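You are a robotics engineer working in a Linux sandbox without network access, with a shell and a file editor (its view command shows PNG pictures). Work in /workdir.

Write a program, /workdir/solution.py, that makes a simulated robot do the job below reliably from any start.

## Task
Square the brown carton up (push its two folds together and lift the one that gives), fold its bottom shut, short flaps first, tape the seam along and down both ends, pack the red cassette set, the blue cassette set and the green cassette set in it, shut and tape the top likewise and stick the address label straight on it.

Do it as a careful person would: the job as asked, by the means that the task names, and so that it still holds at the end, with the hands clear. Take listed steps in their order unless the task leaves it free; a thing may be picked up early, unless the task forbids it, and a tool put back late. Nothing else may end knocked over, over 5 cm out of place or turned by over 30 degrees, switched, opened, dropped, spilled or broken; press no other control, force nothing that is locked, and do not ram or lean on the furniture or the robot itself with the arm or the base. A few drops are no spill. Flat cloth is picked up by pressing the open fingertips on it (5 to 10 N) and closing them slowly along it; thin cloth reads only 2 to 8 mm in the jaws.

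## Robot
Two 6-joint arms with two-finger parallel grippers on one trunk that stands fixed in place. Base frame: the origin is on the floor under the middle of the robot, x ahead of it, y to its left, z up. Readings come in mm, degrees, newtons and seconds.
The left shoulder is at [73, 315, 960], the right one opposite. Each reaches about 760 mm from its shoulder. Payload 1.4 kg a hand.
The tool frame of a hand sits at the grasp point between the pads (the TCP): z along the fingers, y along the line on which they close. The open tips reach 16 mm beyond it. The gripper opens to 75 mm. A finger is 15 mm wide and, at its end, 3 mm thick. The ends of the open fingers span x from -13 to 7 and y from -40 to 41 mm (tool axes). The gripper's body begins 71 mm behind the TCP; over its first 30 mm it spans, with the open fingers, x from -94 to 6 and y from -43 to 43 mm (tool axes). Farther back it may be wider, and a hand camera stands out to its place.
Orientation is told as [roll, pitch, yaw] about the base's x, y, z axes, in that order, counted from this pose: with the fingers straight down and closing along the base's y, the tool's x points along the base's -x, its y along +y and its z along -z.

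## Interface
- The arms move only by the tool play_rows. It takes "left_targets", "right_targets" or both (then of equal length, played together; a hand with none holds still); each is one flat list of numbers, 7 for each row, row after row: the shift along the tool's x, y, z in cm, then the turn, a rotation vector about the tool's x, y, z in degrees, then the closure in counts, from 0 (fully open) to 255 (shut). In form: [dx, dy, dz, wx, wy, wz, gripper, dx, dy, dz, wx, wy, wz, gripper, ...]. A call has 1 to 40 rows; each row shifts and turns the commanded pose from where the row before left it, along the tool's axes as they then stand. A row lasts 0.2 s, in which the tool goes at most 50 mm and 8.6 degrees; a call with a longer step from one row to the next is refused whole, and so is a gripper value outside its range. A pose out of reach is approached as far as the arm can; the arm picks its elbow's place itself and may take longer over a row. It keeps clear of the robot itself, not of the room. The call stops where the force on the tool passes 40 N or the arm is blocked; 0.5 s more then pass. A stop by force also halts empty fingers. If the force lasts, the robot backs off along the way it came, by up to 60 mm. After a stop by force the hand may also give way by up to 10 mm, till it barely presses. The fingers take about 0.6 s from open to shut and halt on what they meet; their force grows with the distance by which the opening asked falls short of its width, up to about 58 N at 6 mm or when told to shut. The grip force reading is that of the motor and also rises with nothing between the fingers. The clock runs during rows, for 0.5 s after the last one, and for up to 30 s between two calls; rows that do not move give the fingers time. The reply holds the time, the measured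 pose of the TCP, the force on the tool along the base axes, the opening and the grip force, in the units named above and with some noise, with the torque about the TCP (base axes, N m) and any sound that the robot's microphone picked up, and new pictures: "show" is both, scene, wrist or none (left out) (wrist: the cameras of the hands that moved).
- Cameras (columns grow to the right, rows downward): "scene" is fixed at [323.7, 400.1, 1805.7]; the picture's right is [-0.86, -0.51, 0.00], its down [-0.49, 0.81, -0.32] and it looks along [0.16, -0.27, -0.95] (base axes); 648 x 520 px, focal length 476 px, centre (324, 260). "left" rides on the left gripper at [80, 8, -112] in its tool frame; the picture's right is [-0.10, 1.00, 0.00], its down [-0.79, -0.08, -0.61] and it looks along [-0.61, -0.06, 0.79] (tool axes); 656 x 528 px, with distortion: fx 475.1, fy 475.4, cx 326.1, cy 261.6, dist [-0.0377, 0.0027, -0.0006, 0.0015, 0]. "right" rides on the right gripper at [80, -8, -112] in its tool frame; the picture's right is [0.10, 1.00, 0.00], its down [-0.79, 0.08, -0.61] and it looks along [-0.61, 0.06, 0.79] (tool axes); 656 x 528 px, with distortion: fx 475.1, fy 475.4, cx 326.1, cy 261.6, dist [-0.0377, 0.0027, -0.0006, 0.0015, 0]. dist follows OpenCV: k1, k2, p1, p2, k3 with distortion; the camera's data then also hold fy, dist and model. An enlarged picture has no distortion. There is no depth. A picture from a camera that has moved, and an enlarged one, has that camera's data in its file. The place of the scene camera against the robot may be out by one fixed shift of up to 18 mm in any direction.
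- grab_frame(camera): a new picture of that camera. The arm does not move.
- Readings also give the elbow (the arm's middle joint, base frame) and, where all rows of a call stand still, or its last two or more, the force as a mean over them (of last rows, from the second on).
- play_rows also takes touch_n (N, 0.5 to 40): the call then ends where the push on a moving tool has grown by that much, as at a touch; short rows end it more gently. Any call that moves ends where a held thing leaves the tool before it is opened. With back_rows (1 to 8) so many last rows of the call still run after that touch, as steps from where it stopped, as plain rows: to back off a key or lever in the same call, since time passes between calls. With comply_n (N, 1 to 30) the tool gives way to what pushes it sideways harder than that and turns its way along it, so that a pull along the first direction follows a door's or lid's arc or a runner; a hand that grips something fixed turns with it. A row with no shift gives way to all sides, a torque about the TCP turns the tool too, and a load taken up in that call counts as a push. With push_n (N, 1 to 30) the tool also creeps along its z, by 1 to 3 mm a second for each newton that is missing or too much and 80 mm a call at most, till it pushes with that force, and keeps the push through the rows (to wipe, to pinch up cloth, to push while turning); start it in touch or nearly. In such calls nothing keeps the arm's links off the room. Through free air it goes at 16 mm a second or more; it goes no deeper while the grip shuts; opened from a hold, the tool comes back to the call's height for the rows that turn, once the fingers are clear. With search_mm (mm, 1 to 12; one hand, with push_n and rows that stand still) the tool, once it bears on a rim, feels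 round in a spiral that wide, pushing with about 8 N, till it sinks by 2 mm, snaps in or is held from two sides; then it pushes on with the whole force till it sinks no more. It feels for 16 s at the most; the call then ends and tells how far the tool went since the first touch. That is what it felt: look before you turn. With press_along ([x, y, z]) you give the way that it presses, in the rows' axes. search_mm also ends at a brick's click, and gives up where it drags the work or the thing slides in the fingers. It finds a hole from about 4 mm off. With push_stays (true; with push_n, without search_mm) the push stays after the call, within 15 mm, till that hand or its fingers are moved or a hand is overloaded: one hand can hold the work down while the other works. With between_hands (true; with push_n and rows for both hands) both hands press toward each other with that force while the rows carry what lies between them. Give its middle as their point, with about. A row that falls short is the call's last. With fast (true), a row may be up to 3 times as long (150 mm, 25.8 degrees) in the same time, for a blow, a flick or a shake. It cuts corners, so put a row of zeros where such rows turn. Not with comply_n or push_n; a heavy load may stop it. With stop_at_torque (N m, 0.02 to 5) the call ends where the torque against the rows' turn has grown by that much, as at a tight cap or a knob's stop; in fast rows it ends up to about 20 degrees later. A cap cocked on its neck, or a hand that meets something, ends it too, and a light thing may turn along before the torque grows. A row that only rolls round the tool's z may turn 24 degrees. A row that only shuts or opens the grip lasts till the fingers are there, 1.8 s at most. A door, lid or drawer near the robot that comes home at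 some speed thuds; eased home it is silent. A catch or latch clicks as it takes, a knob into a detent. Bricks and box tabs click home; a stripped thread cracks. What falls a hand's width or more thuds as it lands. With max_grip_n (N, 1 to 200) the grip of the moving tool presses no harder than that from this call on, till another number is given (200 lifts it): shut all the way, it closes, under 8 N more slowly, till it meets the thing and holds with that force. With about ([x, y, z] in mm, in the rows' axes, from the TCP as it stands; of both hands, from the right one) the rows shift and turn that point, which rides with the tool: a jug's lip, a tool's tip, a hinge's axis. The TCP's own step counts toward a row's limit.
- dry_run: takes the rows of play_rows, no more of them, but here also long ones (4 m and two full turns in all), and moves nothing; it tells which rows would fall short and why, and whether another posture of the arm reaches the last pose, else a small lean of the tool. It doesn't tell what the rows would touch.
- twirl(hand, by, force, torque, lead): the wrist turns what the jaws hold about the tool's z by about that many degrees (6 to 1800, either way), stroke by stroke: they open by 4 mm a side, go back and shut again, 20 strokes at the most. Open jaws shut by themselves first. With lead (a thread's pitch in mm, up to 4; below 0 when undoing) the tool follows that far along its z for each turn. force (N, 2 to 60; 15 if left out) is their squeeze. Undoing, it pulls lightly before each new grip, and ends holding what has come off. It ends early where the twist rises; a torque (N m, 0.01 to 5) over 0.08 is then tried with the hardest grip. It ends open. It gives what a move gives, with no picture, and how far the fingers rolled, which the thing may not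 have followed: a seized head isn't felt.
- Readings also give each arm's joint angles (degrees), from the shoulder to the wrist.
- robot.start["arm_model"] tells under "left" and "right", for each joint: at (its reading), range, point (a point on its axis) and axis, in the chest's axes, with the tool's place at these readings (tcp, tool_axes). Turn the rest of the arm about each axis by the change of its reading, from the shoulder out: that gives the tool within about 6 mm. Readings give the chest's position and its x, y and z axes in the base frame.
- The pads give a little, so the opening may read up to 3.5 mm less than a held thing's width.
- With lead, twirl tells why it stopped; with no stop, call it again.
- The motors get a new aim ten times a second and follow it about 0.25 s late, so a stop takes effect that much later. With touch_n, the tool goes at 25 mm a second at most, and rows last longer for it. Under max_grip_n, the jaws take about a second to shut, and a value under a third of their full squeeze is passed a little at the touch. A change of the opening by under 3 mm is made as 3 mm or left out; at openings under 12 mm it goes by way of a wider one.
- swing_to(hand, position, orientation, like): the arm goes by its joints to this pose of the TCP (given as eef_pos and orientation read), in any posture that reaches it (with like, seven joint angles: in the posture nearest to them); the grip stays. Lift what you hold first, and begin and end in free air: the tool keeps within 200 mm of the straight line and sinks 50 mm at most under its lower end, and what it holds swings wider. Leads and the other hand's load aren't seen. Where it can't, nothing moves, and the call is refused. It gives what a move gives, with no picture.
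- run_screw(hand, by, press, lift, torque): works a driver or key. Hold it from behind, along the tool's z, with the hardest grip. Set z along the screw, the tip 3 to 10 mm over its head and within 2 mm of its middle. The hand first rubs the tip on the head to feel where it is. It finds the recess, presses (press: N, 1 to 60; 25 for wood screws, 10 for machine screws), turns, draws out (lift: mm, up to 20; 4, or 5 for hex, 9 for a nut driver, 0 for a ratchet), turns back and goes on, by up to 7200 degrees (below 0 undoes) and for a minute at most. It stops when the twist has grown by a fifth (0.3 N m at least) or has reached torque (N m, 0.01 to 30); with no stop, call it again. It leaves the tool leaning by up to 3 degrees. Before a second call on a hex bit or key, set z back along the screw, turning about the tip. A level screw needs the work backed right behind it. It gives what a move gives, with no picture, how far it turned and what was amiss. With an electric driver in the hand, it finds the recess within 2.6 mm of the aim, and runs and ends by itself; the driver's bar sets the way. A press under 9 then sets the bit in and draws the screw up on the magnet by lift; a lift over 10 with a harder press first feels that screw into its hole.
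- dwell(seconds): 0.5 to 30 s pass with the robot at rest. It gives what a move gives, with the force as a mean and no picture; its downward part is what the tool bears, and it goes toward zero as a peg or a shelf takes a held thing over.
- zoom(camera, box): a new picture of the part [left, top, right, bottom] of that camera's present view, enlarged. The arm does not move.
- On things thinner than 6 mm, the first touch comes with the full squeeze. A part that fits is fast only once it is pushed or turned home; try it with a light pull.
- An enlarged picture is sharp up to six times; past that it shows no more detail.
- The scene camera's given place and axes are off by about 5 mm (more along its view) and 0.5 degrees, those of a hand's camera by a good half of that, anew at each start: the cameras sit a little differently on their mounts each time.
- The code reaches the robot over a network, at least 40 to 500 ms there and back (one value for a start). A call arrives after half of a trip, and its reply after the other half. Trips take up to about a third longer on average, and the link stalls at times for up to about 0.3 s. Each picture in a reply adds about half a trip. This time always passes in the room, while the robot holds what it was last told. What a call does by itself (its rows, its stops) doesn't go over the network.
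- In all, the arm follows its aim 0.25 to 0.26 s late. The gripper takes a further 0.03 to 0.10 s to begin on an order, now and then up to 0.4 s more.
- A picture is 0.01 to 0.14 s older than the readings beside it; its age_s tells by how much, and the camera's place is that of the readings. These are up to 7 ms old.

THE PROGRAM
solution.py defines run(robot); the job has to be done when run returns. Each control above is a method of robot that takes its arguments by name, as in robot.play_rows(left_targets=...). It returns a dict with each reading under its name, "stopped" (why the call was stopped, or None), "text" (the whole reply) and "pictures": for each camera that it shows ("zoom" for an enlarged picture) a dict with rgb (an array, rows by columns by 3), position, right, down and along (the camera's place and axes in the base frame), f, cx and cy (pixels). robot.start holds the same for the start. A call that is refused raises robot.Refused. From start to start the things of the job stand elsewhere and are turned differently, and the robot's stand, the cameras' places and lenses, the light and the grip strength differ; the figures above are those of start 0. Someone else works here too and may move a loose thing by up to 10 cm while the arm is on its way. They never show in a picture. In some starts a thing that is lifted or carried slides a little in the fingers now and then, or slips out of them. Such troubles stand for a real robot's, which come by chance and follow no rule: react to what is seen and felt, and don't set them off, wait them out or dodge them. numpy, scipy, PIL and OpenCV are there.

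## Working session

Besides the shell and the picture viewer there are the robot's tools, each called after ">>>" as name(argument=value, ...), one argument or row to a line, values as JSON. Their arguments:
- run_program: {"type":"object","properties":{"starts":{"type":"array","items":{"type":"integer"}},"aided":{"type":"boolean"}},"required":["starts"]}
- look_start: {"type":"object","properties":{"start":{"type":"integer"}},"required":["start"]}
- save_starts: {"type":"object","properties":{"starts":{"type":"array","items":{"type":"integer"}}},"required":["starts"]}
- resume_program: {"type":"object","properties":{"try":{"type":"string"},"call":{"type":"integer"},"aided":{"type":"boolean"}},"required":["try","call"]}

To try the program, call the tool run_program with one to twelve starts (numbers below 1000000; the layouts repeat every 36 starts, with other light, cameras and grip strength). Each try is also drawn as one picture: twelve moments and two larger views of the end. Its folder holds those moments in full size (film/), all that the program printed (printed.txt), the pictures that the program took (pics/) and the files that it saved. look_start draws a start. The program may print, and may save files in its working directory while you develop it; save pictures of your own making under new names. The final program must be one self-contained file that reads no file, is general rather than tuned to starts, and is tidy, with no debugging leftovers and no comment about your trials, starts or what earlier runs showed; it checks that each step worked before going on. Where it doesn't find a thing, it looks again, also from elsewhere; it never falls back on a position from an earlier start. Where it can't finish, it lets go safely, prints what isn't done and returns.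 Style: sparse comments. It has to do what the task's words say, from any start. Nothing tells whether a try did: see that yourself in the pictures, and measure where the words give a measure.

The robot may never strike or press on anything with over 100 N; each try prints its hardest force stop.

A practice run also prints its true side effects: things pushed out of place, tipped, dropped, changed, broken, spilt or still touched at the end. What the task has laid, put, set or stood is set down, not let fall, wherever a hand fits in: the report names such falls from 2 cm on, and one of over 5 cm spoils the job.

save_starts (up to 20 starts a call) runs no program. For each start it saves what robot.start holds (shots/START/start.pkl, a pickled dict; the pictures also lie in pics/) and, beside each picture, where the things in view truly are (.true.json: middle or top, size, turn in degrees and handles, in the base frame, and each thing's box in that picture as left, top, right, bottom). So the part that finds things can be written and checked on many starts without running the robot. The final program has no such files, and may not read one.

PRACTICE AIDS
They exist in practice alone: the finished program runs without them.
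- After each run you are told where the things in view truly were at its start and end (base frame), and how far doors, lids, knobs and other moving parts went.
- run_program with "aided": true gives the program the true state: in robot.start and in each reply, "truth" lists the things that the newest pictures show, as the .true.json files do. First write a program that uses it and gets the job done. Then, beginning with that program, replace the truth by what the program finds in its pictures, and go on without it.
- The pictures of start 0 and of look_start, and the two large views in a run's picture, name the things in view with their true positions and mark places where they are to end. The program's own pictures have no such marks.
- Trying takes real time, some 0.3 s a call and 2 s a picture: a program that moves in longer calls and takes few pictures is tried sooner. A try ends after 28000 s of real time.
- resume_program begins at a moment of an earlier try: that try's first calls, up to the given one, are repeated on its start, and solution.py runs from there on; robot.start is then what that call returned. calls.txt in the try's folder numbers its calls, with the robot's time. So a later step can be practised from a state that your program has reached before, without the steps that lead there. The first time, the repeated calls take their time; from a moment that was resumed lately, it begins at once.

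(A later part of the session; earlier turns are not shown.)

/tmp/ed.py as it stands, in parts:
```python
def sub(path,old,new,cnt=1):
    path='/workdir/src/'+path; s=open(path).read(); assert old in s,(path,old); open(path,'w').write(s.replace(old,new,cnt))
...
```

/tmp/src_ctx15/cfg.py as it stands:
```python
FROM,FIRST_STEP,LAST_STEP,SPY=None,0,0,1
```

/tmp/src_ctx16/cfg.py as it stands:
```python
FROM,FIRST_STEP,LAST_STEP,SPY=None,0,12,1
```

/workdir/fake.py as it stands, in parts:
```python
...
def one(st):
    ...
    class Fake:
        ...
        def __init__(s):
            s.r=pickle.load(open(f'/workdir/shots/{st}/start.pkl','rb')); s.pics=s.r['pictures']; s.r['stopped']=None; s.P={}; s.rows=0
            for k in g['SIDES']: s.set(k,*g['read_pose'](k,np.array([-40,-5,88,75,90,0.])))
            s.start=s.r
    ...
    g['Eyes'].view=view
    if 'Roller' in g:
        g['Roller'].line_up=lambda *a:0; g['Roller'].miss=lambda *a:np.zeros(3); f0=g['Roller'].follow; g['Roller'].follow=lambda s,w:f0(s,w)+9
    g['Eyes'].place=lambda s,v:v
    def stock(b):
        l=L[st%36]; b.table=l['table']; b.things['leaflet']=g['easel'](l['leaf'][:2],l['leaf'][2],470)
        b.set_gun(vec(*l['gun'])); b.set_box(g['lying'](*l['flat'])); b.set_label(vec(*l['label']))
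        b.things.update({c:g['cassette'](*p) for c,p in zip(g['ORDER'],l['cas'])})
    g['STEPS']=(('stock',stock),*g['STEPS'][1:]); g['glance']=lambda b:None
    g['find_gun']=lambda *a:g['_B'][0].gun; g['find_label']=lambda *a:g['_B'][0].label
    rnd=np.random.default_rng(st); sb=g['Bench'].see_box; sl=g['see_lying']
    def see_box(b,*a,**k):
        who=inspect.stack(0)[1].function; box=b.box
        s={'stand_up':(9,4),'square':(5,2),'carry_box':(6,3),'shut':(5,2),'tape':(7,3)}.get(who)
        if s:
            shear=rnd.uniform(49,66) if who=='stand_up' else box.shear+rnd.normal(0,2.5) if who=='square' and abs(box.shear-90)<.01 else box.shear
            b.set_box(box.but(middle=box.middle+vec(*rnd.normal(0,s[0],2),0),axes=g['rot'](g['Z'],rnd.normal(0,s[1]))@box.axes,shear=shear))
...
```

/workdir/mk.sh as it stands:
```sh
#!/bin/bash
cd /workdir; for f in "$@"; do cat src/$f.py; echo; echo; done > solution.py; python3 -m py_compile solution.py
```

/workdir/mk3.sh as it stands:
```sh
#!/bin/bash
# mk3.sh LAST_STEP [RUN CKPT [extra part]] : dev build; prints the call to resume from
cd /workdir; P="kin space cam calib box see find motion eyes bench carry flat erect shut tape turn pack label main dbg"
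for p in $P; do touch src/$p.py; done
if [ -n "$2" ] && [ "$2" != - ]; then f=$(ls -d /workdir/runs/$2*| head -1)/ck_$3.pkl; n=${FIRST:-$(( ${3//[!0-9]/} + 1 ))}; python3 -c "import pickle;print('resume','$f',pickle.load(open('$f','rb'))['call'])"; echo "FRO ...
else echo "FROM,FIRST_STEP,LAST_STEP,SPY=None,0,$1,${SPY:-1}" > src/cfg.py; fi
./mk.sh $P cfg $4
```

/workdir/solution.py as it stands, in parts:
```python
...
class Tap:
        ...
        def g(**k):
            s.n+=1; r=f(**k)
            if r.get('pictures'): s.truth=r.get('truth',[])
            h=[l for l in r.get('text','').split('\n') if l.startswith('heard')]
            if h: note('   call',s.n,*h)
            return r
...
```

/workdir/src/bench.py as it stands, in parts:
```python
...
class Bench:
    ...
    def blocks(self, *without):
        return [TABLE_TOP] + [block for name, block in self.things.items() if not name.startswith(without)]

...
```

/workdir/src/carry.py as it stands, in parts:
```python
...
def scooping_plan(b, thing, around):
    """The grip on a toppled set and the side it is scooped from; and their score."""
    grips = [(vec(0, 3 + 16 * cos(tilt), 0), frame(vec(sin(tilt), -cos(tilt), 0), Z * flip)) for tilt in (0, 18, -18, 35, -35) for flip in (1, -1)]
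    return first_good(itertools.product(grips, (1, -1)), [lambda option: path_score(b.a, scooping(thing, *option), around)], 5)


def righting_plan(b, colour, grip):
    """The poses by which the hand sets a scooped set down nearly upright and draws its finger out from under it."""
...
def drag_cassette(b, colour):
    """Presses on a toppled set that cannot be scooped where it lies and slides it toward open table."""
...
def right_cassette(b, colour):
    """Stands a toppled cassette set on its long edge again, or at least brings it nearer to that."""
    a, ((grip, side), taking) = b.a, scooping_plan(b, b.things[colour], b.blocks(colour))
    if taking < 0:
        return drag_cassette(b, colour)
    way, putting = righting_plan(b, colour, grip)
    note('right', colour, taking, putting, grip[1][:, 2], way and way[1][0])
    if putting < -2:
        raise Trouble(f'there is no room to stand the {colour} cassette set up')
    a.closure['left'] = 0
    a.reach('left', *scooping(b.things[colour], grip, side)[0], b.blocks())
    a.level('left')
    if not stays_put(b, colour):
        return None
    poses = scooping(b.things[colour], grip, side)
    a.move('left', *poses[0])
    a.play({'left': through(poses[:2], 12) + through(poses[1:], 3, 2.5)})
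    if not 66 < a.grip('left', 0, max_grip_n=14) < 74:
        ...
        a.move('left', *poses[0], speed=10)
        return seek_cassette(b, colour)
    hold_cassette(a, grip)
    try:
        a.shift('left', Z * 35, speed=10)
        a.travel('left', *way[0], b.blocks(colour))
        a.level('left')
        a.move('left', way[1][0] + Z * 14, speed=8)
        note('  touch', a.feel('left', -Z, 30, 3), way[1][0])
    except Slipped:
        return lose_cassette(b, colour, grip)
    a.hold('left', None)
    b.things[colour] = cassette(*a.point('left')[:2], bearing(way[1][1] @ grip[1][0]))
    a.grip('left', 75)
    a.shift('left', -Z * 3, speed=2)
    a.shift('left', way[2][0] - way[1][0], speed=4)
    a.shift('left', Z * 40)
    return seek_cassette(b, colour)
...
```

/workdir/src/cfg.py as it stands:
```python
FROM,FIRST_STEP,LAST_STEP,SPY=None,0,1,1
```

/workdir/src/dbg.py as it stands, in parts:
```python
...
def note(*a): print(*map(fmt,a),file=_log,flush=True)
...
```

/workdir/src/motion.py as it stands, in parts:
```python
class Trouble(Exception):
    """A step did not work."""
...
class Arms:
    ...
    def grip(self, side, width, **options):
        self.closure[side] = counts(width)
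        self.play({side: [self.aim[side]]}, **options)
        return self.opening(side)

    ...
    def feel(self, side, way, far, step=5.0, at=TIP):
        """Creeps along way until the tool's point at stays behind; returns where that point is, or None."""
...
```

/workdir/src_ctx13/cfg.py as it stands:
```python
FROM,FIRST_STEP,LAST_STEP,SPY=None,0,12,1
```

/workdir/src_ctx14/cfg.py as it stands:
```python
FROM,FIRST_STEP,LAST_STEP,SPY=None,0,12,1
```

```bash
cd /workdir && cat src/motion.py src/space.py
```

```text
class Trouble(Exception):
    """A step did not work."""


class Blocked(Trouble):
    """An arm was stopped on its way."""


class NoWay(Trouble):
    """An arm has no free way to its place."""


class Slipped(Trouble):
    """A held thing has left the fingers."""


def glide(a, b, speed=30.0, turn=6.0, about=None, steps=None):
    """Poses along the straight way from pose a to pose b; about is the tool point that goes straight."""
    about = np.zeros(3) if about is None else about
    w = rotvec(a[1].T @ b[1])
    pa, pb = a[0] + a[1] @ about, b[0] + b[1] @ about
    far = max(np.linalg.norm(pb - pa), np.linalg.norm(b[0] - a[0]))
    n = steps or int(max(1, np.ceil(far / speed), np.ceil(np.linalg.norm(w) / turn)))
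    path = []
    for t in np.arange(1, n + 1) / n:
        R = a[1] @ from_rotvec(w * t)
        path.append((pa + (pb - pa) * t - R @ about, R))
    return path


def through(stops, speed=30.0, turn=6.0, about=None):
    return [pose for ends in zip(stops, stops[1:]) for pose in glide(*ends, speed, turn, about)]


def holding(pose, grip):
    return pose[0] + pose[1] @ grip[0], pose[1] @ grip[1]


def repeated(Rs, count):
    return np.repeat(Rs[:, None], count, 1)


def first_good(options, tests, enough):
    """The first option that scores enough in all the tests, else the one that does best; and its score."""
    chosen, best = None, -np.inf
    for option in options:
        score = enough
        for test in tests:
            if score > best:
                score = min(score, test(option))
        if score > best:
            chosen, best = option, score
        if best >= enough:
            break
    return chosen, best


def parked(side):
    return forward(side, vec(-40, -5, 88, 75, 90, 0))[:2]


def counts(width):
    return int(np.clip(255 * (1 - width / 75), 0, 255))


class Arms:
    """Keeps the commanded poses of both hands and plays paths on them."""

    def __init__(self, robot):
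        self.robot = robot
        self.reply = robot.start
        self.trim = {s: np.zeros(6) for s in SIDES}
        self.weight = {s: None for s in SIDES}
        self.aim = {s: self.pose(s) for s in SIDES}
        self.command = {s: self.told(s) for s in SIDES}
        self.closure = {s: 0 if self.opening(s) > 70 else 255 for s in SIDES}
        self.load = {s: None for s in SIDES}
        self.random = np.random.default_rng(0)
        self.heard = []

    def resume(self):
        """Takes the hands' aims from where they are."""
        self.aim = {s: self.pose(s) for s in SIDES}

    def told(self, side):
        return np.array(self.reply[side + '_eef_pos']), from_rpy(self.reply[side + '_orientation'])

    def joints(self, side):
        """The true angles of the joints."""
        q = read_joints(side, *self.told(side)) + ZERO[side]
        return q + droop(side, q, self.weight[side])

    def pose(self, side):
        return forward(side, self.joints(side))[:2]

    def opening(self, side):
        return self.reply[side + '_opening']

    def force(self, side):
        return np.array(self.reply.get(side + '_mean force', self.reply[side + '_wrist_force']))

    def borne(self, side, p, R, *closure):
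        """The pose to ask for so that the hand with its load comes to (p, R)."""
        q = inverse(side, p, R)[0]
        sag = 0 if self.weight[side] is None else yielding(side, q, *self.weight[side])
        return *read_pose(side, q - droop(side, q, self.weight[side]) - ZERO[side] + sag + self.trim[side]), *closure

    def rows(self, side, path):
        p0, R0 = self.command[side]
        rows = []
        for p, R, *closure in path:
            if closure:
                self.closure[side] = closure[0]
            rows += [*(R0.T @ (p - p0) / 10), *rotvec(R0.T @ R), self.closure[side]]
            p0, R0 = p, R
        return [float(v) for v in rows]

    def refine(self, paths):
        """Splits the steps that are too long for one row."""
        fine, last = {s: [] for s in paths}, dict(self.command)
        for row in zip(*paths.values()):
            steps = max(len(glide(last[s], pose, 48, 8.3)) for s, pose in zip(paths, row))
            for s, pose in zip(paths, row):
                fine[s] += glide(last[s], pose, steps=steps)[:-1] + [pose]
                last[s] = pose
        return fine

    def play(self, paths, **options):
        """Plays {side: poses} together; returns why it stopped early, or None."""
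        count = max(len(p) for p in paths.values())
        paths = {s: list(p) + [p[-1] if p else self.aim[s]] * (count - len(p)) for s, p in paths.items()}
        todo, self.heard, alarms = {s: [self.borne(s, *pose) for pose in p] for s, p in paths.items()}, [], 0
        while any(todo.values()):
            todo = self.refine(todo)
            stopped = self.send({s: p[:40] for s, p in todo.items()}, options)
            lost = re.search(r'row (\d+) \((\w+) hand\): the held thing left', stopped or '')
            if stopped:
                note('STOP', self.reply['time'], stopped)
                self.aim.update({s: self.pose(s) for s in paths})
            if lost and (alarms == 3 or not self.still_holds(lost[2])):
                raise Slipped('a thing keeps slipping out of the fingers')
            if stopped and not lost:
                return stopped
            todo, alarms = {s: p[int(lost[1]) - 1 if lost else 40:] for s, p in todo.items()}, alarms + bool(lost)
        self.aim.update({s: p[-1][:2] for s, p in paths.items()})
        return None

    def send(self, paths, options):
        self.reply = self.robot.play_rows(**{s + '_targets': self.rows(s, p) for s, p in paths.items()}, **options)
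        text, stopped = self.reply['text'], self.reply['stopped']
        self.heard += re.findall(r'\w+', ' '.join(re.findall('heard:(.*)', text)))
        short = re.findall(r'short by ([\d.]+) mm and ([\d.]+) degrees', text)
        amiss = 'would meet' in text or any(float(far) > 6 or float(turn) > 3 for far, turn in short)
        if 'out of reach' in text: note('REACH', text.partition('out of reach')[2][:160].replace('\n', ' '))
        for side in SIDES if stopped else paths:
            self.command[side] = self.told(side) if stopped or amiss else paths[side][-1][:2]
        return stopped or ('out of reach' if amiss else None)

    def still_holds(self, side):
        self.reply = self.robot.dwell(seconds=1)
        note('holds?', self.opening(side))
        return self.opening(side) > 1.5

    def work(self, paths, **options):
        if self.play(paths, **options) and self.reply['stopped']:
            raise Blocked('a hand is held up at its work')

    def follow(self, side, path, **options):
        """Plays a path through free air, and makes up for it if the arm then stands off its aim."""
        self.trim[side] = np.zeros(6)
        stopped = self.play({side: path}, **options)
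        if not stopped and np.abs(self.posture(side) - self.joints(side)).max() > (1.6 if self.weight[side] is None else 4):
            note('resync', side, self.posture(side) - self.joints(side))
            self.command[side] = self.borne(side, *self.pose(side))
            stopped = self.play({side: path[-1:] * 2})
        return stopped

    def level(self, side):
        """In free air: trims the joints until they read as they are meant to."""
        for _ in range(2):
            self.trim[side] = self.trim[side] + self.posture(side) - self.joints(side)
            self.play({side: [self.aim[side]] * 2})

    def move(self, side, p, R=None, speed=30.0, turn=6.0, about=None, rest=0, **options):
        goal = (np.array(p, float), self.aim[side][1] if R is None else R)
        return self.play({side: glide(self.aim[side], goal, speed, turn, about) + [goal] * rest}, **options)

    def shift(self, side, d, **options):
        return self.move(side, self.aim[side][0] + d, **options)

    def grip(self, side, width, **options):
        self.closure[side] = counts(width)
        self.play({side: [self.aim[side]]}, **options)
        return self.opening(side)

    def hold(self, side, balls, weight=0.0, at=None):
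        """Notes what the hand carries: balls round it, and its weight and where that acts, in the tool's axes."""
        self.load[side], self.weight[side] = balls, (Z * weight, at) if weight else None

    def posture(self, side):
        return inverse(side, *self.aim[side])[0]

    def width(self, side):
        return max(self.opening(side), 75 * (1 - self.closure[side] / 255))

    def balls(self, side):
        return arm_balls(side, self.posture(side), self.width(side), self.load[side])

    def clearance(self, side, q, blocks, other=True):
        balls = arm_balls(side, q, self.width(side), self.load[side])
        clear = np.minimum(gap(balls, blocks), gap(balls[..., 4:, :], ROBOT_BODY))
        return np.minimum(clear, gap_between(balls, self.balls(OTHER[side]))) if other else clear

    def route(self, side, goal, blocks, margin=25.0):
        """Postures from here to the goal between which the joints can turn evenly without a knock."""
        start = self.posture(side)
        ends = np.clip(self.clearance(side, np.array([start, goal]), blocks) - 3, -50, margin)
        tcp = forward(side, np.array([start, goal]))[0]

        def free(a, b):
            q = np.linspace(a, b, int(np.abs(a - b).max() / 2.5) + 2)
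            p = forward(side, q)[0]
            need = np.minimum(margin, (ends + 0.2 * norm(p[:, None] - tcp)).min(-1))
            return (self.clearance(side, q, blocks) >= need).all()

        if free(start, goal):
            return [start, goal]
        trees = [[start]], [[goal]]
        for pose, tree in zip((self.aim[side], forward(side, goal)), trees):
            for d in (Z * 60, Z * 150, pose[1][:, 2] * -80, pose[1][:, 2] * -80 + Z * 80):
                q, room = inverse(side, pose[0] + d, pose[1])
                if room > 4 and free(tree[0][0], q):
                    tree.append([tree[0][0], q])
        pairs = sorted(itertools.product(*trees), key=lambda t: len(t[0]) + len(t[1]))
        for a, b in pairs:
            if free(a[-1], b[-1]):
                return a + b[::-1]
        for attempt in range(400):
            q = (start + goal) / 2 + vec(0, -20, -10, 0, 0, 0) + self.random.normal(0, 12 + attempt / 10, 6)
            q = np.clip(q, LIMITS[:, 0] + 8, LIMITS[:, 1] - 8)
            q[2] = max(q[2], 55)
            if self.clearance(side, q, blocks) < margin or norm(inverse(side, *forward(side, q)[:2])[0] - q) > 1:
                continue
            reached = []
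            for tree in trees:
                branch = next((b for b in tree[:12] if free(b[-1], q)), None)
                if branch is not None:
                    reached.append(branch)
                    tree.append(branch + [q])
            if len(reached) == 2:
                return reached[0] + [q] + reached[1][::-1]
        raise NoWay(f'the {side} arm has no free way')

    def travel_path(self, side, p, R, blocks, speed=42.0, turn=7.5, margin=25.0):
        goal, room = inverse(side, np.array(p, float), R)
        if room < 0 or self.clearance(side, goal, blocks) < -3:
            raise NoWay(f'the {side} arm cannot get to its place')
        stops = self.route(side, goal, blocks, margin)
        q = np.concatenate([np.linspace(a, b, 60) for a, b in zip(stops, stops[1:])])
        ps, Rs, _ = forward(side, q)
        cost = np.maximum.reduce([norm(np.diff(ps, axis=0)) / speed, np.abs(np.diff(q, axis=0)).max(-1) / 12,
                                  norm(rotvec(np.swapaxes(Rs[:-1], 1, 2) @ Rs[1:])) / turn])
        cost = np.concatenate([[0], np.cumsum(cost + 1e-6)])
        at = np.linspace(0, cost[-1], int(cost[-1]) + 2)[1:]
        at = np.insert(at, -1, at[-1] - 0.3 * at[0])
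        return list(zip(*forward(side, np.column_stack([np.interp(at, cost, j) for j in q.T]))[:2]))

    def travel(self, side, p, R, blocks, margin=25.0):
        for _ in range(3):
            if not self.follow(side, self.travel_path(side, p, R, blocks, margin=margin)) or norm(self.pose(side)[0] - p) < 12:
                return
        raise Blocked(f'the {side} arm is held up on its way')

    def reach(self, side, p, R, blocks):
        """Travels to a pose, with the other arm parked if it is in the way."""
        try:
            self.travel(side, p, R, blocks)
        except NoWay:
            self.park(OTHER[side], blocks)
            self.travel(side, p, R, blocks)

    def score(self, side, p, R, width, blocks, touched=(), other=True, load=None):
        """How good paths (last but one axis of p) are: joint room and clearance, capped where ample."""
        q, room = inverse(side, p, R)
        score = np.minimum(room.min(-1), 15) - 30 * (np.abs(np.diff(q, axis=-2)) > 120).any((-1, -2))
        for part in np.array_split(np.flatnonzero(score > -5), 1 + room.size // 400):
            balls = arm_balls(side, q[part], width, load)
            clear = np.minimum(gap(balls, blocks), gap(balls[..., 4:, :], ROBOT_BODY))
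            clear = np.minimum(clear, gap(arm_balls(side, q[part], width, tips=False), touched) + 6)
            if other:
                clear = np.minimum(clear, gap_between(balls, self.balls(OTHER[side])) - 4)
            score[part] = np.minimum(score[part], clear.min(-1) * 0.75)
        return score

    def pair(self, plans, widths=(0, 0), count=30):
        """Of each hand's (scores, positions, axes), the best two paths on which the arms stay apart, and their score."""
        tops = [np.argsort(-plans[s][0])[:count] for s in SIDES]
        moments = np.unique(np.r_[1, np.linspace(0, plans['left'][1].shape[1] - 1, 7)].astype(int))
        left, right = (arm_balls(s, inverse(s, *(x[top][:, moments] for x in plans[s][1:]))[0], width)
                       for s, top, width in zip(SIDES, tops, widths))
        apart = np.array([gap_between(balls, right).min(-1) for balls in left])
        scores = [plans[s][0][top] for s, top in zip(SIDES, tops)]
        total = np.minimum(np.minimum.outer(*scores), (apart - 6) / 2)
        best = np.unravel_index(np.argmax(total + 0.05 * np.add.outer(*scores)), total.shape)
        return total[best], {s: (plans[s][1][top[i]], plans[s][2][top[i]]) for s, top, i in zip(SIDES, tops, best)}

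    def lag(self, side, at=TIP):
        (p, R), (aim, axes) = self.pose(side), self.aim[side]
        return aim + axes @ at - p - R @ at

    def feel(self, side, way, far, step=5.0, at=TIP):
        """Creeps along way until the tool's point at stays behind; returns where that point is, or None."""
        free = self.lag(side, at) @ way
        for _ in range(int(np.ceil(far / step))):
            self.shift(side, way * step, speed=step / 2)
            if self.reply['stopped'] or self.lag(side, at) @ way - free > 2.5:
                p, R = self.pose(side)
                return p + R @ at
        return None

    def park(self, side, blocks):
        self.travel(side, *parked(side), blocks)

    def point(self, side, at=TIP):
        p, R = self.pose(side)
        return p + R @ at

    def settle(self, side, goal, at=TIP, within=0.8, mask=1.0):
        """Corrects the command until the tool's point at reads as goal."""
        for _ in range(4):
            miss = (goal - self.point(side, at)) * mask
            if norm(miss) < within:
                break
            self.shift(side, miss * min(1.0, 8 / norm(miss)), speed=4)

    def travel_both(self, goals, widths, blocks):
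        """Brings both hands to their goals, one after the other, in an order that leaves room."""
        self.closure = {s: counts(width) for s, width in zip(SIDES, widths)}
        if any(self.opening(s) > width + 10 for s, width in zip(SIDES, widths)):
            self.play({s: [self.aim[s]] for s in SIDES})
        for first in (*SIDES, None):
            if first is None:
                first = 'left'
                self.park('right', blocks)
            home = self.aim[first]
            try:
                path = self.travel_path(first, *goals[first], blocks)
                self.aim[first] = goals[first]
                self.travel_path(OTHER[first], *goals[OTHER[first]], blocks)
            except NoWay:
                continue
            finally:
                self.aim[first] = home
            if self.follow(first, path):
                self.travel(first, *goals[first], blocks)
            return self.travel(OTHER[first], *goals[OTHER[first]], blocks)
        raise NoWay('the arms cannot both get to their places')
# Balls (x, y, z, radius) that cover the arm's links, the hand and one finger.
LINK_BALLS = (
    np.array([(0, 0, z, 42) for z in (70, 135, 200, 264)], float),
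    np.array([(x, 0, 60, r) for x, r in ((40, 40), (90, 34), (140, 32), (190, 34), (245, 44))], float),
    np.array([(40, 0, 0, 34), (74, 0, 38, 34), (74, 0, 62, 32)], float))
HAND_BALLS = np.array([(x, y, -78, 14) for x in (-83, -57, -31, -5) for y in (-31, 0, 31)]
                      + [(-85, 0, -102, 14), (-44, 0, -112, 30), (-44, 0, -140, 30), (-44, 0, -168, 34)]
                      + [(x, 0, -126, 9) for x in (5, 25, 45, 65)] + [(88, 0, -123, 21)], float)
FINGER_BALLS = np.array([(1, 1, 12, 4), (2, 2, -3, 4), (-16, 2, -3, 4), (0, 5, -25, 6), (-16, 5, -25, 6),
                         (-34, 5, -25, 6), (-3, 10, -50, 10), (-27, 10, -50, 10), (-52, 10, -50, 10),
                         (-84, 10, -61, 10)], float)
FINGER_HULL = np.array([(6, 1.5, 14, 1), (-5, 1.5, 14, 1)] + [(x, y, -70, 1) for x in (6, -94) for y in (0, 22)], float)


class Block:
    """A box with its middle, its axes and its full size."""

    def __init__(self, middle, axes, size):
        self.middle, self.size = np.array(middle, float), np.array(size, float)
        self.axes = rot(Z, axes) if np.isscalar(axes) else axes

    def distance(self, points):
        d = np.abs((points - self.middle) @ self.axes) - self.size / 2
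        return norm(np.maximum(d, 0)) + np.minimum(d.max(-1), 0)


def place_balls(balls, p, R):
    centres = p[..., None, :] + balls[:, :3] @ np.swapaxes(R, -1, -2)
    return np.concatenate([centres, np.broadcast_to(balls[:, 3:], centres.shape[:-1] + (1,))], -1)


def arm_balls(side, q, width, load=None, tips=True):
    """Balls round the arm in postures q; without tips the finger ends are left out."""
    p, R, links = forward(side, q)
    finger = FINGER_BALLS[0 if tips else 3:] + vec(0, width / 2, 0, 0)
    hand = [HAND_BALLS, finger, finger * vec(1, -1, 1, 1)] + ([] if load is None else [load])
    parts = [place_balls(b, *link) for b, link in zip(LINK_BALLS, links)]
    return np.concatenate(parts + [place_balls(np.concatenate(hand), p, R)], -2)


def arm_solids(side, q, width, load=None):
    """Groups of balls whose hulls cover the arm, for what it hides from a camera."""
    p, R, links = forward(side, q)
    finger = FINGER_HULL + vec(0, width / 2, 0, 0)
    hand = [HAND_BALLS[:13], HAND_BALLS[13:16], HAND_BALLS[16:], finger, finger * vec(1, -1, 1, 1)] + ([] if load is None else [load])
    return [place_balls(b, *link) for b, link in zip(LINK_BALLS, links)] + [place_balls(b, p, R) for b in hand]


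def outline(block, spacing=20.0):
    """Points round a block at its middle height, as balls without size."""
    corners = block.size[:2] / 2 * np.array([(1, 1), (-1, 1), (-1, -1), (1, -1), (1, 1)])
    rim = np.concatenate([np.linspace(p, q, int(norm(q - p) / spacing) + 1, False) for p, q in zip(corners, corners[1:])])
    return np.pad(block.middle + rim @ block.axes[:, :2].T, ((0, 0), (0, 1)))


def gap(balls, blocks):
    """The least distance between the balls and the blocks."""
    least = np.full(balls.shape[:-2], 1e3)
    for block in blocks:
        least = np.minimum(least, (block.distance(balls[..., :3]) - balls[..., 3]).min(-1))
    return least


def gap_between(a, b):
    """The least distance between two arms; the robot wants more room round the links than round the hands."""
    ra, rb = (c[..., 3] + 9 * (np.arange(c.shape[-2]) < 12) for c in (a, b))
    return (norm(a[..., :, None, :3] - b[..., None, :, :3]) - ra[..., :, None] - rb[..., None, :]).min((-1, -2))


TABLE_TOP = Block((600, 0, TABLE - 50), 0, (1200, 2400, 100))
ROBOT_BODY = [Block((0, 0, 870), 0, (330, 900, 50)), Block((0, 0, 1200), 0, (70, 70, 700)),
              Block((0, 0, 1620), 0, (260, 420, 220))]


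def hand(azimuth, tilt, roll=0.0):
    """Tool axes: fingers lean from straight down toward azimuth, then the hand rolls about them."""
    return rot(Z, azimuth) @ rot(Y, -np.asarray(tilt, float)) @ DOWN @ rot(Z, roll)


def hands(azimuths, tilts, rolls):
    return hand(*np.array(list(itertools.product(azimuths, tilts, rolls)), float).T)


def easel(foot, yaw, width=425.0):
    """The leaning leaflet and its stand; foot is the middle of its lower edge, which runs along yaw."""
    back = np.cross(heading(yaw), Z)
    back *= np.sign(back[0])
    axes = frame(Z * cos(30) + back * sin(30), back)
    return Block(vec(*foot[:2], TABLE) + axes @ vec(0, 60, 140), axes, (width, 125, 325))
```

```bash
cd /workdir && python3 - <<'E'
s=open('fake.py').read()
s=s.replace("""    g['STEPS']=(('stock',stock),*g['STEPS'][1:]); g['glance']=lambda b:None""","""    g['Bench'].take_stock=stock; g['STEPS']=(('stock',lambda b:None),*g['STEPS'][1:]); g['glance']=lambda b:None""")
s=s.replace("s.r['stopped']=None;","s.r['stopped']=None; s.r['text']='';")
open('fake.py','w').write(s)
E
./mk3.sh 12 - && cp solution.py /tmp/full.py && ./mk3.sh 1 - - x13 && SOL=/tmp/full.py OMP_NUM_THREADS=1 timeout 560 python3 fake.py 13 29 30 2
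```

```text
29 ok 41s cpu 773s sim 0 !!
13 ok 45s cpu 815s sim 1 !!
30 ok 44s cpu 771s sim 0 !!
2 ok 83s cpu 773s sim 2 !!
```

```bash
cd /workdir && grep -h '!!' /tmp/fk/{13,2}.txt; cat src/cfg.py; tail -5 solution.py
```

```text
!!REACH  play peel_label stick_label run one mapstar right (0.8 22 [ 305. -427.  955.] [-44.  27.  88.  87.  66.  19.])
!!REACH  play move shift fold_long shut run right (-7.2 2 [ 457.  -42. 1001.] [ 32.  57.  14.  95.  82. -27.])
!!REACH  play follow travel fold_long shut run right (-0.9 0 [ 451.  -38. 1016.] [ 33.  49.  25.  89.  81. -27.])
FROM,FIRST_STEP,LAST_STEP,SPY=None,0,1,1
        t=b.things[c]; note('now',t.middle,t.axes[2,2],bearing(t.axes[:,0]),[(k['centre'],k['yaw'],k['tilt']) for k in thing('cassette set') if norm(k['centre']-t.middle)<60])
        if t.axes[2,2]>.5: break
        right_cassette(b,c)
```

>>> run_program(
  starts=[3,10,17,22],
  aided=true,
)

```text
start 3: the program ran to its end; ended at 451 s after 245 calls; force stops 0; side effects: none; picture: runs/082_start3/film.png
truly, at the start (base frame, mm): brown carton middle [409.0, 80.0, 742.0], turned -81.0 degrees; cassette set middle [423.0, 222.0, 776.0], turned -180.0 degrees; brown carton inside top [368.0, 73.0, 813.0], turned -81.0 degrees; cassette set middle [484.0, 311.0, 776.0], turned -7.0 degrees; cassette set middle [551.0, 417.0, 776.0], turned -30.0 degrees; address label middle [357.0, -320.0, 815.0], turned -75.0 degrees; brown carton back bottom flap middle [348.0, -71.0, 751.0], turned to 0.0 degrees (shut 90.0, open 0.0); brown carton front bottom flap middle [326.0, 67.0, 742.0], turned to 0.0 degrees (shut 90.0, open 0.0); brown carton back wall middle [431.0, -58.0, 751.0], turned to 178.0 degrees (shut 90.0, open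 0.0); brown carton left bottom flap middle [326.0, 97.0, 748.0], turned to 0.0 degrees (shut 90.0, open 0.0); brown carton left wall middle [405.0, 110.0, 748.0], turned to 2.0 degrees (shut 90.0, open 0.0); brown carton back top flap middle [513.0, -45.0, 751.0], turned to 0.0 degrees (shut 90.0, open 0.0); label feeder middle [382.0, -313.0, 777.0], turned -75.0 degrees; brown carton front top flap middle [492.0, 93.0, 742.0], turned to 0.0 degrees (shut 90.0, open 0.0); brown carton left top flap middle [483.0, 122.0, 748.0], turned to 0.0 degrees (shut 90.0, open 0.0)
truly, at the end (base frame, mm): 
truly, parts that move: brown carton back bottom flap turns from 90 (shut) to 0 (open) degrees: 0 at the start, 0 to 0 on the way, 0 at the end; brown carton front bottom flap turns from 90 (shut) to 0 (open) degrees: 0 at the start, 0 to 0 on the way, 0 at the end; brown carton back wall turns from 90 (shut) to 0 (open) degrees: 178 at the start, 178 to 178 on the way, 178 at the end; brown carton left bottom flap turns from 90 (shut) to 0 (open) degrees: 0 at the start, 0 to 0 on the way, 0 at the end; brown carton left wall turns from 90 (shut) to 0 (open) degrees: 2 at the start, 2 to 2 on the way, 2 at the end; brown carton back top flap turns from 90 (shut) to 0 (open) degrees: 0 at the start, 0 to 0 on the way, 0 at the end; brown carton front top flap turns from 90 (shut) to 0 (open) degrees: 0 at the start, 0 to 0 on the way, 0 at the end; brown carton left top flap turns from 90 (shut) to 0 (open) degrees: 0 at the start, 0 to 0 on the way, 0 at the end

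start 10: the program ran to its end; ended at 395 s after 243 calls; force stops 0; side effects: none; picture: runs/082_start10/film.png
truly, at the start (base frame, mm): brown carton middle [515.0, 100.0, 742.0], turned -90.0 degrees; cassette set middle [570.0, 335.0, 776.0], turned 9.0 degrees; brown carton inside top [473.0, 100.0, 813.0], turned -90.0 degrees; cassette set middle [392.0, 260.0, 776.0], turned 41.0 degrees; cassette set middle [571.0, 432.0, 776.0], turned 152.0 degrees; address label middle [455.0, -280.0, 815.0], turned -90.0 degrees; brown carton back bottom flap middle [431.0, -40.0, 751.0], turned to 0.0 degrees (shut 90.0, open 0.0); brown carton right bottom flap middle [435.0, -70.0, 744.0], turned to -0.0 degrees (shut 90.0, open 0.0); brown carton front bottom flap middle [431.0, 100.0, 742.0], turned to 0.0 degrees (shut 90.0, open 0.0); brown carton left bottom flap middle [435.0, 130.0, 748.0], turned to 0.0 degrees (shut 90.0, open 0.0); brown carton back wall middle [515.0, -40.0, 751.0], turned to 178.0 degrees (shut 90.0, open 0.0); brown carton left wall middle [515.0, 130.0, 748.0], turned to 2.0 degrees (shut 90.0, open 0.0); label feeder middle [481.0, -280.0, 777.0], turned -90.0 degrees; brown carton back top flap middle [599.0, -40.0, 751.0], turned to 0.0 degrees (shut 90.0, open 0.0); brown carton front top flap middle [599.0, 100.0, 742.0], turned to 0.0 degrees (shut 90.0, open 0.0); brown carton left top flap middle [595.0, 130.0, 748.0], turned to 0.0 degrees (shut 90.0, open 0.0)
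truly, at the end (base frame, mm): brown carton middle [515.0, 100.0, 742.0], turned -90.0 degrees; cassette set middle [404.0, 436.0, 776.0], turned 60.0 degrees; brown carton inside top [473.0, 100.0, 813.0], turned -90.0 degrees; cassette set middle [392.0, 260.0, 776.0], turned 41.0 degrees; cassette set middle [552.0, 496.0, 776.0], turned -150.0 degrees; address label middle [455.0, -280.0, 815.0], turned -90.0 degrees; label feeder middle [481.0, -280.0, 777.0], turned -90.0 degrees; brown carton left bottom flap middle [435.0, 130.0, 748.0], turned to 0.0 degrees (shut 90.0, open 0.0)
truly, parts that move: brown carton back bottom flap turns from 90 (shut) to 0 (open) degrees: 0 at the start, 0 to 0 on the way, 0 at the end; brown carton right bottom flap turns from 90 (shut) to 0 (open) degrees: -0 at the start, -0 to -0 on the way, -0 at the end; brown carton front bottom flap turns from 90 (shut) to 0 (open) degrees: 0 at the start, 0 to 0 on the way, 0 at the end; brown carton left bottom flap turns from 90 (shut) to 0 (open) degrees: 0 at the start, 0 to 0 on the way, 0 at the end; brown carton back wall turns from 90 (shut) to 0 (open) degrees: 178 at the start, 178 to 178 on the way, 178 at the end; brown carton left wall turns from 90 (shut) to 0 (open) degrees: 2 at the start, 2 to 2 on the way, 2 at the end; brown carton back top flap turns from 90 (shut) to 0 (open) degrees: 0 at the start, 0 to 0 on the way, 0 at the end; brown carton front top flap turns from 90 (shut) to 0 (open) degrees: 0 at the start, 0 to 0 on the way, 0 at the end

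start 17: the program ran to its end; ended at 198 s after 105 calls; force stops 0; side effects: none; picture: runs/082_start17/film.png
truly, at the start (base frame, mm): brown carton middle [452.0, 169.0, 742.0], turned -89.0 degrees; cassette set middle [557.0, 363.0, 776.0], turned 79.0 degrees; brown carton inside top [409.0, 169.0, 813.0], turned -89.0 degrees; cassette set middle [423.0, 397.0, 776.0], turned -167.0 degrees; cassette set middle [551.0, 512.0, 776.0], turned 145.0 degrees; address label middle [455.0, -230.0, 815.0], turned -90.0 degrees; brown carton back bottom flap middle [369.0, 29.0, 751.0], turned to 0.0 degrees (shut 90.0, open 0.0); brown carton back wall middle [453.0, 30.0, 751.0], turned to 178.0 degrees (shut 90.0, open 0.0); brown carton front bottom flap middle [368.0, 169.0, 742.0], turned to 0.0 degrees (shut 90.0, open 0.0); brown carton left bottom flap middle [371.0, 199.0, 748.0], turned to 0.0 degrees (shut 90.0, open 0.0); brown carton left wall middle [451.0, 200.0, 748.0], turned to 2.0 degrees (shut 90.0, open 0.0); brown carton back top flap middle [537.0, 30.0, 751.0], turned to 0.0 degrees (shut 90.0, open 0.0); brown carton front top flap middle [535.0, 170.0, 742.0], turned to 0.0 degrees (shut 90.0, open 0.0); brown carton left top flap middle [531.0, 200.0, 748.0], turned to 0.0 degrees (shut 90.0, open 0.0); label feeder middle [481.0, -230.0, 777.0], turned -90.0 degrees
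truly, at the end (base frame, mm): brown carton middle [452.0, 169.0, 742.0], turned -89.0 degrees; cassette set middle [615.0, 351.0, 758.0], turned 79.0 degrees; brown carton inside top [409.0, 169.0, 813.0], turned -89.0 degrees; cassette set middle [423.0, 397.0, 776.0], turned -167.0 degrees; cassette set middle [551.0, 512.0, 776.0], turned 145.0 degrees; address label middle [455.0, -230.0, 815.0], turned -90.0 degrees; brown carton left bottom flap middle [371.0, 199.0, 748.0], turned to 0.0 degrees (shut 90.0, open 0.0); brown carton left wall middle [451.0, 200.0, 748.0], turned to 2.0 degrees (shut 90.0, open 0.0); brown carton front bottom flap middle [368.0, 169.0, 742.0], turned to 0.0 degrees (shut 90.0, open 0.0); brown carton left top flap middle [531.0, 200.0, 748.0], turned to 0.0 degrees (shut 90.0, open 0.0); brown carton front top flap middle [535.0, 170.0, 742.0], turned to 0.0 degrees (shut 90.0, open 0.0); brown carton back bottom flap middle [369.0, 29.0, 751.0], turned to 0.0 degrees (shut 90.0, open 0.0); brown carton back wall middle [453.0, 30.0, 751.0], turned to 178.0 degrees (shut 90.0, open 0.0); label feeder middle [481.0, -230.0, 777.0], turned -90.0 degrees
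truly, parts that move: brown carton back bottom flap turns from 90 (shut) to 0 (open) degrees: 0 at the start, 0 to 0 on the way, 0 at the end; brown carton back wall turns from 90 (shut) to 0 (open) degrees: 178 at the start, 178 to 178 on the way, 178 at the end; brown carton front bottom flap turns from 90 (shut) to 0 (open) degrees: 0 at the start, 0 to 0 on the way, 0 at the end; brown carton left bottom flap turns from 90 (shut) to 0 (open) degrees: 0 at the start, 0 to 0 on the way, 0 at the end; brown carton left wall turns from 90 (shut) to 0 (open) degrees: 2 at the start, 2 to 2 on the way, 2 at the end; brown carton back top flap turns from 90 (shut) to 0 (open) degrees: 0 at the start, 0 to 0 on the way, 0 at the end; brown carton front top flap turns from 90 (shut) to 0 (open) degrees: 0 at the start, 0 to 0 on the way, 0 at the end; brown carton left top flap turns from 90 (shut) to 0 (open) degrees: 0 at the start, 0 to 0 on the way, 0 at the end

start 22: the program ran to its end; ended at 384 s after 238 calls; force stops 0; side effects: none; picture: runs/082_start22/film.png
truly, at the start (base frame, mm): cassette set middle [366.0, 229.0, 776.0], turned 177.0 degrees; brown carton inside top [373.0, 50.0, 813.0], turned -90.0 degrees; cassette set middle [506.0, 328.0, 776.0], turned 38.0 degrees; cassette set middle [396.0, 439.0, 776.0], turned 82.0 degrees; address label middle [355.0, -330.0, 815.0], turned -90.0 degrees; label feeder middle [381.0, -330.0, 777.0], turned -90.0 degrees; red tape gun middle [557.0, -354.0, 769.0], turned -85.0 degrees; brown carton right bottom flap middle [335.0, -120.0, 744.0], turned to -0.0 degrees (shut 90.0, open 0.0); brown carton right wall middle [415.0, -120.0, 744.0], turned to 2.0 degrees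 (shut 90.0, open 0.0); brown carton back bottom flap middle [331.0, -90.0, 751.0], turned to 0.0 degrees (shut 90.0, open 0.0); brown carton back wall middle [415.0, -90.0, 751.0], turned to 178.0 degrees (shut 90.0, open 0.0); brown carton right top flap middle [495.0, -120.0, 744.0], turned to -0.0 degrees (shut 90.0, open 0.0); brown carton back top flap middle [499.0, -90.0, 751.0], turned to 0.0 degrees (shut 90.0, open 0.0)
truly, at the end (base frame, mm): 
truly, parts that move: brown carton right bottom flap turns from 90 (shut) to 0 (open) degrees: -0 at the start, -0 to -0 on the way, -0 at the end; brown carton right wall turns from 90 (shut) to 0 (open) degrees: 2 at the start, 2 to 2 on the way, 2 at the end; brown carton back bottom flap turns from 90 (shut) to 0 (open) degrees: 0 at the start, 0 to 0 on the way, 0 at the end; brown carton back wall turns from 90 (shut) to 0 (open) degrees: 178 at the start, 178 to 178 on the way, 178 at the end; brown carton right top flap turns from 90 (shut) to 0 (open) degrees: -0 at the start, -0 to -0 on the way, -0 at the end; brown carton back top flap turns from 90 (shut) to 0 (open) degrees: 0 at the start, 0 to 0 on the way, 0 at the end; brown carton left top flap turns from 90 (shut) to 0 (open) degrees: 0 at the start, 0 to 0 on the way, 0 at the end; brown carton front top flap turns from 90 (shut) to 0 (open) degrees: 0 at the start, 0 to 0 on the way, 0 at the end
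```

```bash
cd /workdir; for s in 3 10 17 22; do echo "== $s"; grep -E 'topple|now|right |drag|touch|TROUBLE|Error|Trouble|STOP|DONE|line' runs/082_start$s/log.txt | cut -c1-200; done
```

```text
== 3
topple green 60.0
now [574.6 466.4 758.5] 0.0 149.6 (((581.0 468.0 758.0) -30.0 90))
right green 5 2.5 [-0.57 -0.82  0.  ] [536.8 473.3 782.7]
  touch [550.9 465.8 784.1] [536.8 473.3 782.7]
now [561.9 419.3 758.5] 0.0 -151.3 (((569.0 421.0 758.0) 29.0 90))
right green 5 2.5 [-0.31 -0.95  0.  ] [535.8 435.1 783.3]
  touch [547.1 424.6 781.1] [535.8 435.1 783.3]
now [536.8 428.7 776. ] 1.0 -150.2 (((544.0 431.0 776.0) 30.0 180))
topple green 60.0
drag green left [501.4 492.8 777. ] [-112.8   41.     0. ] 4
now [400.3 530.8 758.5] 0.0 -146.9 (((407.0 531.0 758.0) 33.0 90))
right green 5 2.5 [ 0. -1.  0.] [386.3 540.  783.6]
  touch [403.6 540.  781.1] [386.3 540.  783.6]
now [392.3 540.6 776. ] 1.0 -90.3 (((398.0 541.0 776.0) 90.0 0))
topple blue 60.0
now [486.5 370.1 758.5] 0.0 171.9 (((493.0 371.0 758.0) -8.0 90))
right blue 5 2.5 [ 0. -1.  0.] [368.8 389.1 783.6]
  touch [383.2 380.8 782.5] [368.8 389.1 783.6]
now [371.8 386.6 776. ] 1.0 -121.1 ()
DONE
== 10
topple red 60.0
now [572.1 270.7 758.5] 0.0 7.8 (((579.0 276.0 758.0) 8.0 90))
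right red 5 2.5 [ 0.31 -0.95  0.  ] [385.8 435.1 783.3]
  touch [397.9 424.9 783.6] [385.8 435.1 783.3]
now [411.2 392.6 758.5] 0.0 30.0 (((418.0 398.0 758.0) 31.0 90))
right red 5 2.5 [ 0. -1.  0.] [398.8 429.1 783.6]
  touch [411.9 421.3 782.7] [398.8 429.1 783.6]
now [397.9 430.1 776. ] 1.0 59.0 (((404.0 436.0 776.0) 60.0 0))
topple green 60.0
drag green left [537.  373.3 777. ] [ 10.4 -59.1   0. ] 4
now [548.  328.5 758.5] 0.0 150.4 (((555.0 334.0 758.0) 151.0 90))
right green 5 2.5 [-0.31 -0.95  0.  ] [545.8 495.1 783.3]
  touch [557.  483.8 781.3] [545.8 495.1 783.3]
now [540.9 493.2 776. ] 1.0 -149.3 (((547.0 500.0 776.0) -149.0 0))
topple green 60.0
now [572.6 442.6 758.5] 0.0 -149.1 (((579.0 448.0 758.0) -149.0 90))
right green 5 2.5 [-0.31 -0.95  0.  ] [545.8 495.1 783.3]
  touch [557.2 483.7 781.9] [545.8 495.1 783.3]
now [545.8 489.3 776. ] 1.0 -150.1 (((552.0 496.0 776.0) -150.0 0))
DONE
== 17
topple red 60.0
now [600.9 354.2 758.5] 0.0 78.4 (((615.0 351.0 758.0) 79.0 90))
right red 5 -4.6 [ 0.57 -0.82  0.  ] [354.1 540.  782.7]
  File "solution.py", line 3108, in run
  File "solution.py", line 3144, in extra
  File "solution.py", line 1480, in right_cassette
    raise Trouble(f'there is no room to stand the {colour} cassette set up')
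<run_path>.Trouble: there is no room to stand the red cassette set up
== 22
topple blue 60.0
topple blue 60.0
topple blue 60.0
now [485.1 351.9 758.5] 0.0 34.2 (((494.0 350.0 758.0) 34.0 90))
right blue 5 2.5 [ 0. -1.  0.] [525.4 404.3 783.6]
  touch [531.6 418.6 778.7] [525.4 404.3 783.6]
now [525.8 405.8 776. ] 1.0 -29.2 (((533.0 404.0 776.0) -29.0 0))
topple red 60.0
drag red left [361.9 293.4 777. ] [ 56.4 -20.5   0. ] 4
now [388.6 273.6 758.5] 0.0 -1.9 (((396.0 273.0 757.0) 178.0 90))
right red 5 2.5 [ 0. -1.  0.] [478.8 569.1 783.6]
  touch [492.2 561.4 779.5] [478.8 569.1 783.6]
now [482.4 566.1 776. ] 1.0 59.9 ()
topple green 60.0
now [328.5 448.  758.5] 0.0 82.9 ()
right green 5 2.5 [ 0. -1.  0.] [334.5 421.8 783.6]
  touch [333.1 438.6 781.1] [334.5 421.8 783.6]
now [335.8 426.4 776. ] 1.0 -1.2 ()
DONE
```

```bash
cd /workdir && python3 - <<'E'
from ed import *
sub('carry.py',"""    a, ((grip, side), taking) = b.a, scooping_plan(b, b.things[colour], b.blocks(colour))
    if taking < 0:
        return drag_cassette(b, colour)
    way, putting = righting_plan(b, colour, grip)
    note('right', colour, taking, putting, grip[1][:, 2], way and way[1][0])
    if putting < -2:
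        raise Trouble(f'there is no room to stand the {colour} cassette set up')
""","""    a, ((grip, side), taking) = b.a, scooping_plan(b, b.things[colour], b.blocks(colour))
    way, putting = righting_plan(b, colour, grip) if taking >= 0 else (None, -np.inf)
    note('right', colour, taking, putting, grip[1][:, 2], way and way[1][0])
    if putting < -2:
        return drag_cassette(b, colour)
""")
sub('carry.py',"""        note('  touch', a.feel('left', -Z, 30, 3), way[1][0])
""","""        a.feel('left', -Z, 30, 3)
""")
E
cd src; grep -nE 'note\(|spy\(|SUPPORT|FAKE|thing\(|traceback|_T\[|_B\[' kin.py space.py cam.py calib.py box.py see.py find.py motion.py eyes.py bench.py carry.py flat.py erect.py shut.py tape.py turn.py pack.py label.py main.py | cut -c1-190
```

```text
see.py:133:    SUPPORT[0] = best * 100
motion.py:138:                note('STOP', self.reply['time'], stopped)
motion.py:154:        if 'out of reach' in text: note('REACH', text.partition('out of reach')[2][:160].replace('\n', ' '))
motion.py:161:        note('holds?', self.opening(side))
motion.py:173:            note('resync', side, self.posture(side) - self.joints(side))
bench.py:61:        note('  lift', lift, [f[0] * 100 for f in found])
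bench.py:69:        spy(self, 'seen')
bench.py:78:        note('moved?', off, support * 100, length)
carry.py:67:            note('glance', colour, b.things[colour].middle, now.middle)
carry.py:72:            note('glance', old, pose)
carry.py:146:    note('drag', colour, side, top, d, score)
carry.py:166:    note('right', colour, taking, putting, grip[1][:, 2], way and way[1][0])
carry.py:211:        note('pick', colour, g, LEANS[i], grips[0][k], grips[1][k][:, 2], scores[g, i, k], goals[g].middle[:2])
carry.py:239:    note('put', a.lag('left'), a.opening('left'), a.reply['left_grasp_force'])
carry.py:327:        note('clear', colour, todo, len(places), len(free), lasting[free].sum())
flat.py:71:    note('opening', pose, score)
flat.py:108:    note('slide', score, track[0], track[-1])
flat.py:139:    spy(b, 'seen')
flat.py:154:        note('bring', now, b.opening, stays, len(track))
flat.py:185:        note('ledge', level, height, landing, (a.point('left', at) - flat_point(pose, LEDGE, 0)) @ rot(Z, pose[2]))
flat.py:198:    note('part', score, Rs[0][:, 2], lean[:, 2])
flat.py:215:        note('under', level, (a.point('right') - flat_point(pose, 0, 0)) @ rot(Z, pose[2]), (a.point('left', at) - flat_point(pose, LEDGE, 0)) @ rot(Z, pose[2]))
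flat.py:217:        spy(b, 'lifted')
flat.py:229:    note('push', score, [Rs[0][:, 2] for _, Rs in plans.values()])
flat.py:241:    spy(b, 'over')
erect.py:44:        note('stand', score, side, ps[0], Rs[0][:, 2])
erect.py:60:        spy(b, 'pinched')
erect.py:63:            spy(b, 'turned')
erect.py:126:    note('standing', score, place_of(place))
erect.py:147:        note('square', score, box.shear, over[way], list(plans), place_of(track[-1]))
erect.py:153:        spy(b, 'pinched')
erect.py:155:        spy(b, 'sheared')
shut.py:77:    note('straddle', score, paths['left'][0][1].T @ box.axes)
shut.py:85:        note('right', (a.point('right') - box.middle) @ box.axes, 'left', (a.point('left') - box.middle) @ box.axes)
shut.py:89:    spy(b, 'straddled')
shut.py:101:    note('first', score, (ps[0] - box.middle) @ box.axes, Rs[0].T @ box.axes)
shut.py:109:    spy(b, 'first')
shut.py:115:    note('second', score, axes[0].T @ box.axes)
shut.py:122:    spy(b, 'second')
tape.py:72:        note('gun', old, pose)
tape.py:77:        note('gun reach', rise, score)
tape.py:87:            note('gun lifted', a.opening('right'))
tape.py:128:        gspy(self.b, GUN_GRIP, way[-1]); note('      slip', self.slip, 'miss', self.miss(*way[-1]), a.heard)
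tape.py:147:        note('seam', turns[turn], sides[side], dips.max())
tape.py:154:        note('roller', sides[np.argmax(match)], match.max())
tape.py:181:    note('hold', score, axes[0].T @ box.axes)
tape.py:188:    spy(b, 'held')
tape.py:189:    note('tips', (a.point('left') - box.middle) @ box.axes)
tape.py:210:    note('press', score, (ps[1] - b.box.middle) @ b.box.axes, Rs[0].T @ b.box.axes)
tape.py:232:    spy(b, 'pressed')
tape.py:268:    note('contrast', np.multiply(seen, 100))
tape.py:269:    return FAKE or not np.any(np.less(seen, 0.05))
tape.py:285:            note('strip', whole)
turn.py:43:    note('carry', score, start.middle, end.middle, [Rs[0][:, 2] for _, Rs in plans.values()])
turn.py:53:    note('span', (a.point('left') - start.middle) @ start.axes, (a.point('right') - start.middle) @ start.axes)
turn.py:54:    spy(b, 'squeezed')
turn.py:57:        note('span', width, span()); spy(b, 'half')
turn.py:60:    note('span', width, span()); spy(b, 'carried')
turn.py:95:    note('best', score)
turn.py:121:    note('turning', place, score)
pack.py:44:        note('packed', colour, area, [(t['centre'], t['yaw'], t['tilt']) for t in thing('cassette set')])
pack.py:45:        if area < 1000 and not FAKE:
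label.py:63:    note('label grip', grip, score)
label.py:76:        note('label', old, pose, [(t['centre'], t['yaw']) for t in thing('address label')])
label.py:89:        lspy(b, 'open')
label.py:91:        lspy(b, 'raised')
label.py:93:        lspy(b, 'pinched')
label.py:95:        lspy(b, 'peeled')
label.py:97:        if FAKE or best_fit(lambda k: [label_sheet(*k)], [b.label], (3, 3, 2), [b.e.scene(path[0][0], 380)], 'paper', (), 4, least=0.7) is None:
label.py:108:    note('in hand', k, SUPPORT[0], None if k is None else shape(k)[0].middle, [(t['centre'], t['yaw'], t['tilt']) for t in thing('address label')])
label.py:117:        note('lay', score, poses[0][0], poses[0][1][:, 2])
label.py:135:    lspy(b, 'hover')
label.py:137:    lspy(b, 'down')
label.py:140:    lspy(b, 'laid')
label.py:168:    note('label lies', pose, guess, SUPPORT[0], box.middle, bearing(box.axes[:, 0]), [(t['centre'], t['yaw'], t['tilt']) for t in thing('address label')])
main.py:16:    note('spot', score, place_of(spot))
main.py:72:        note('TROUBLE', repr(trouble), ' '.join(f.name for f in traceback.extract_tb(trouble.__traceback__)[1:]))
```

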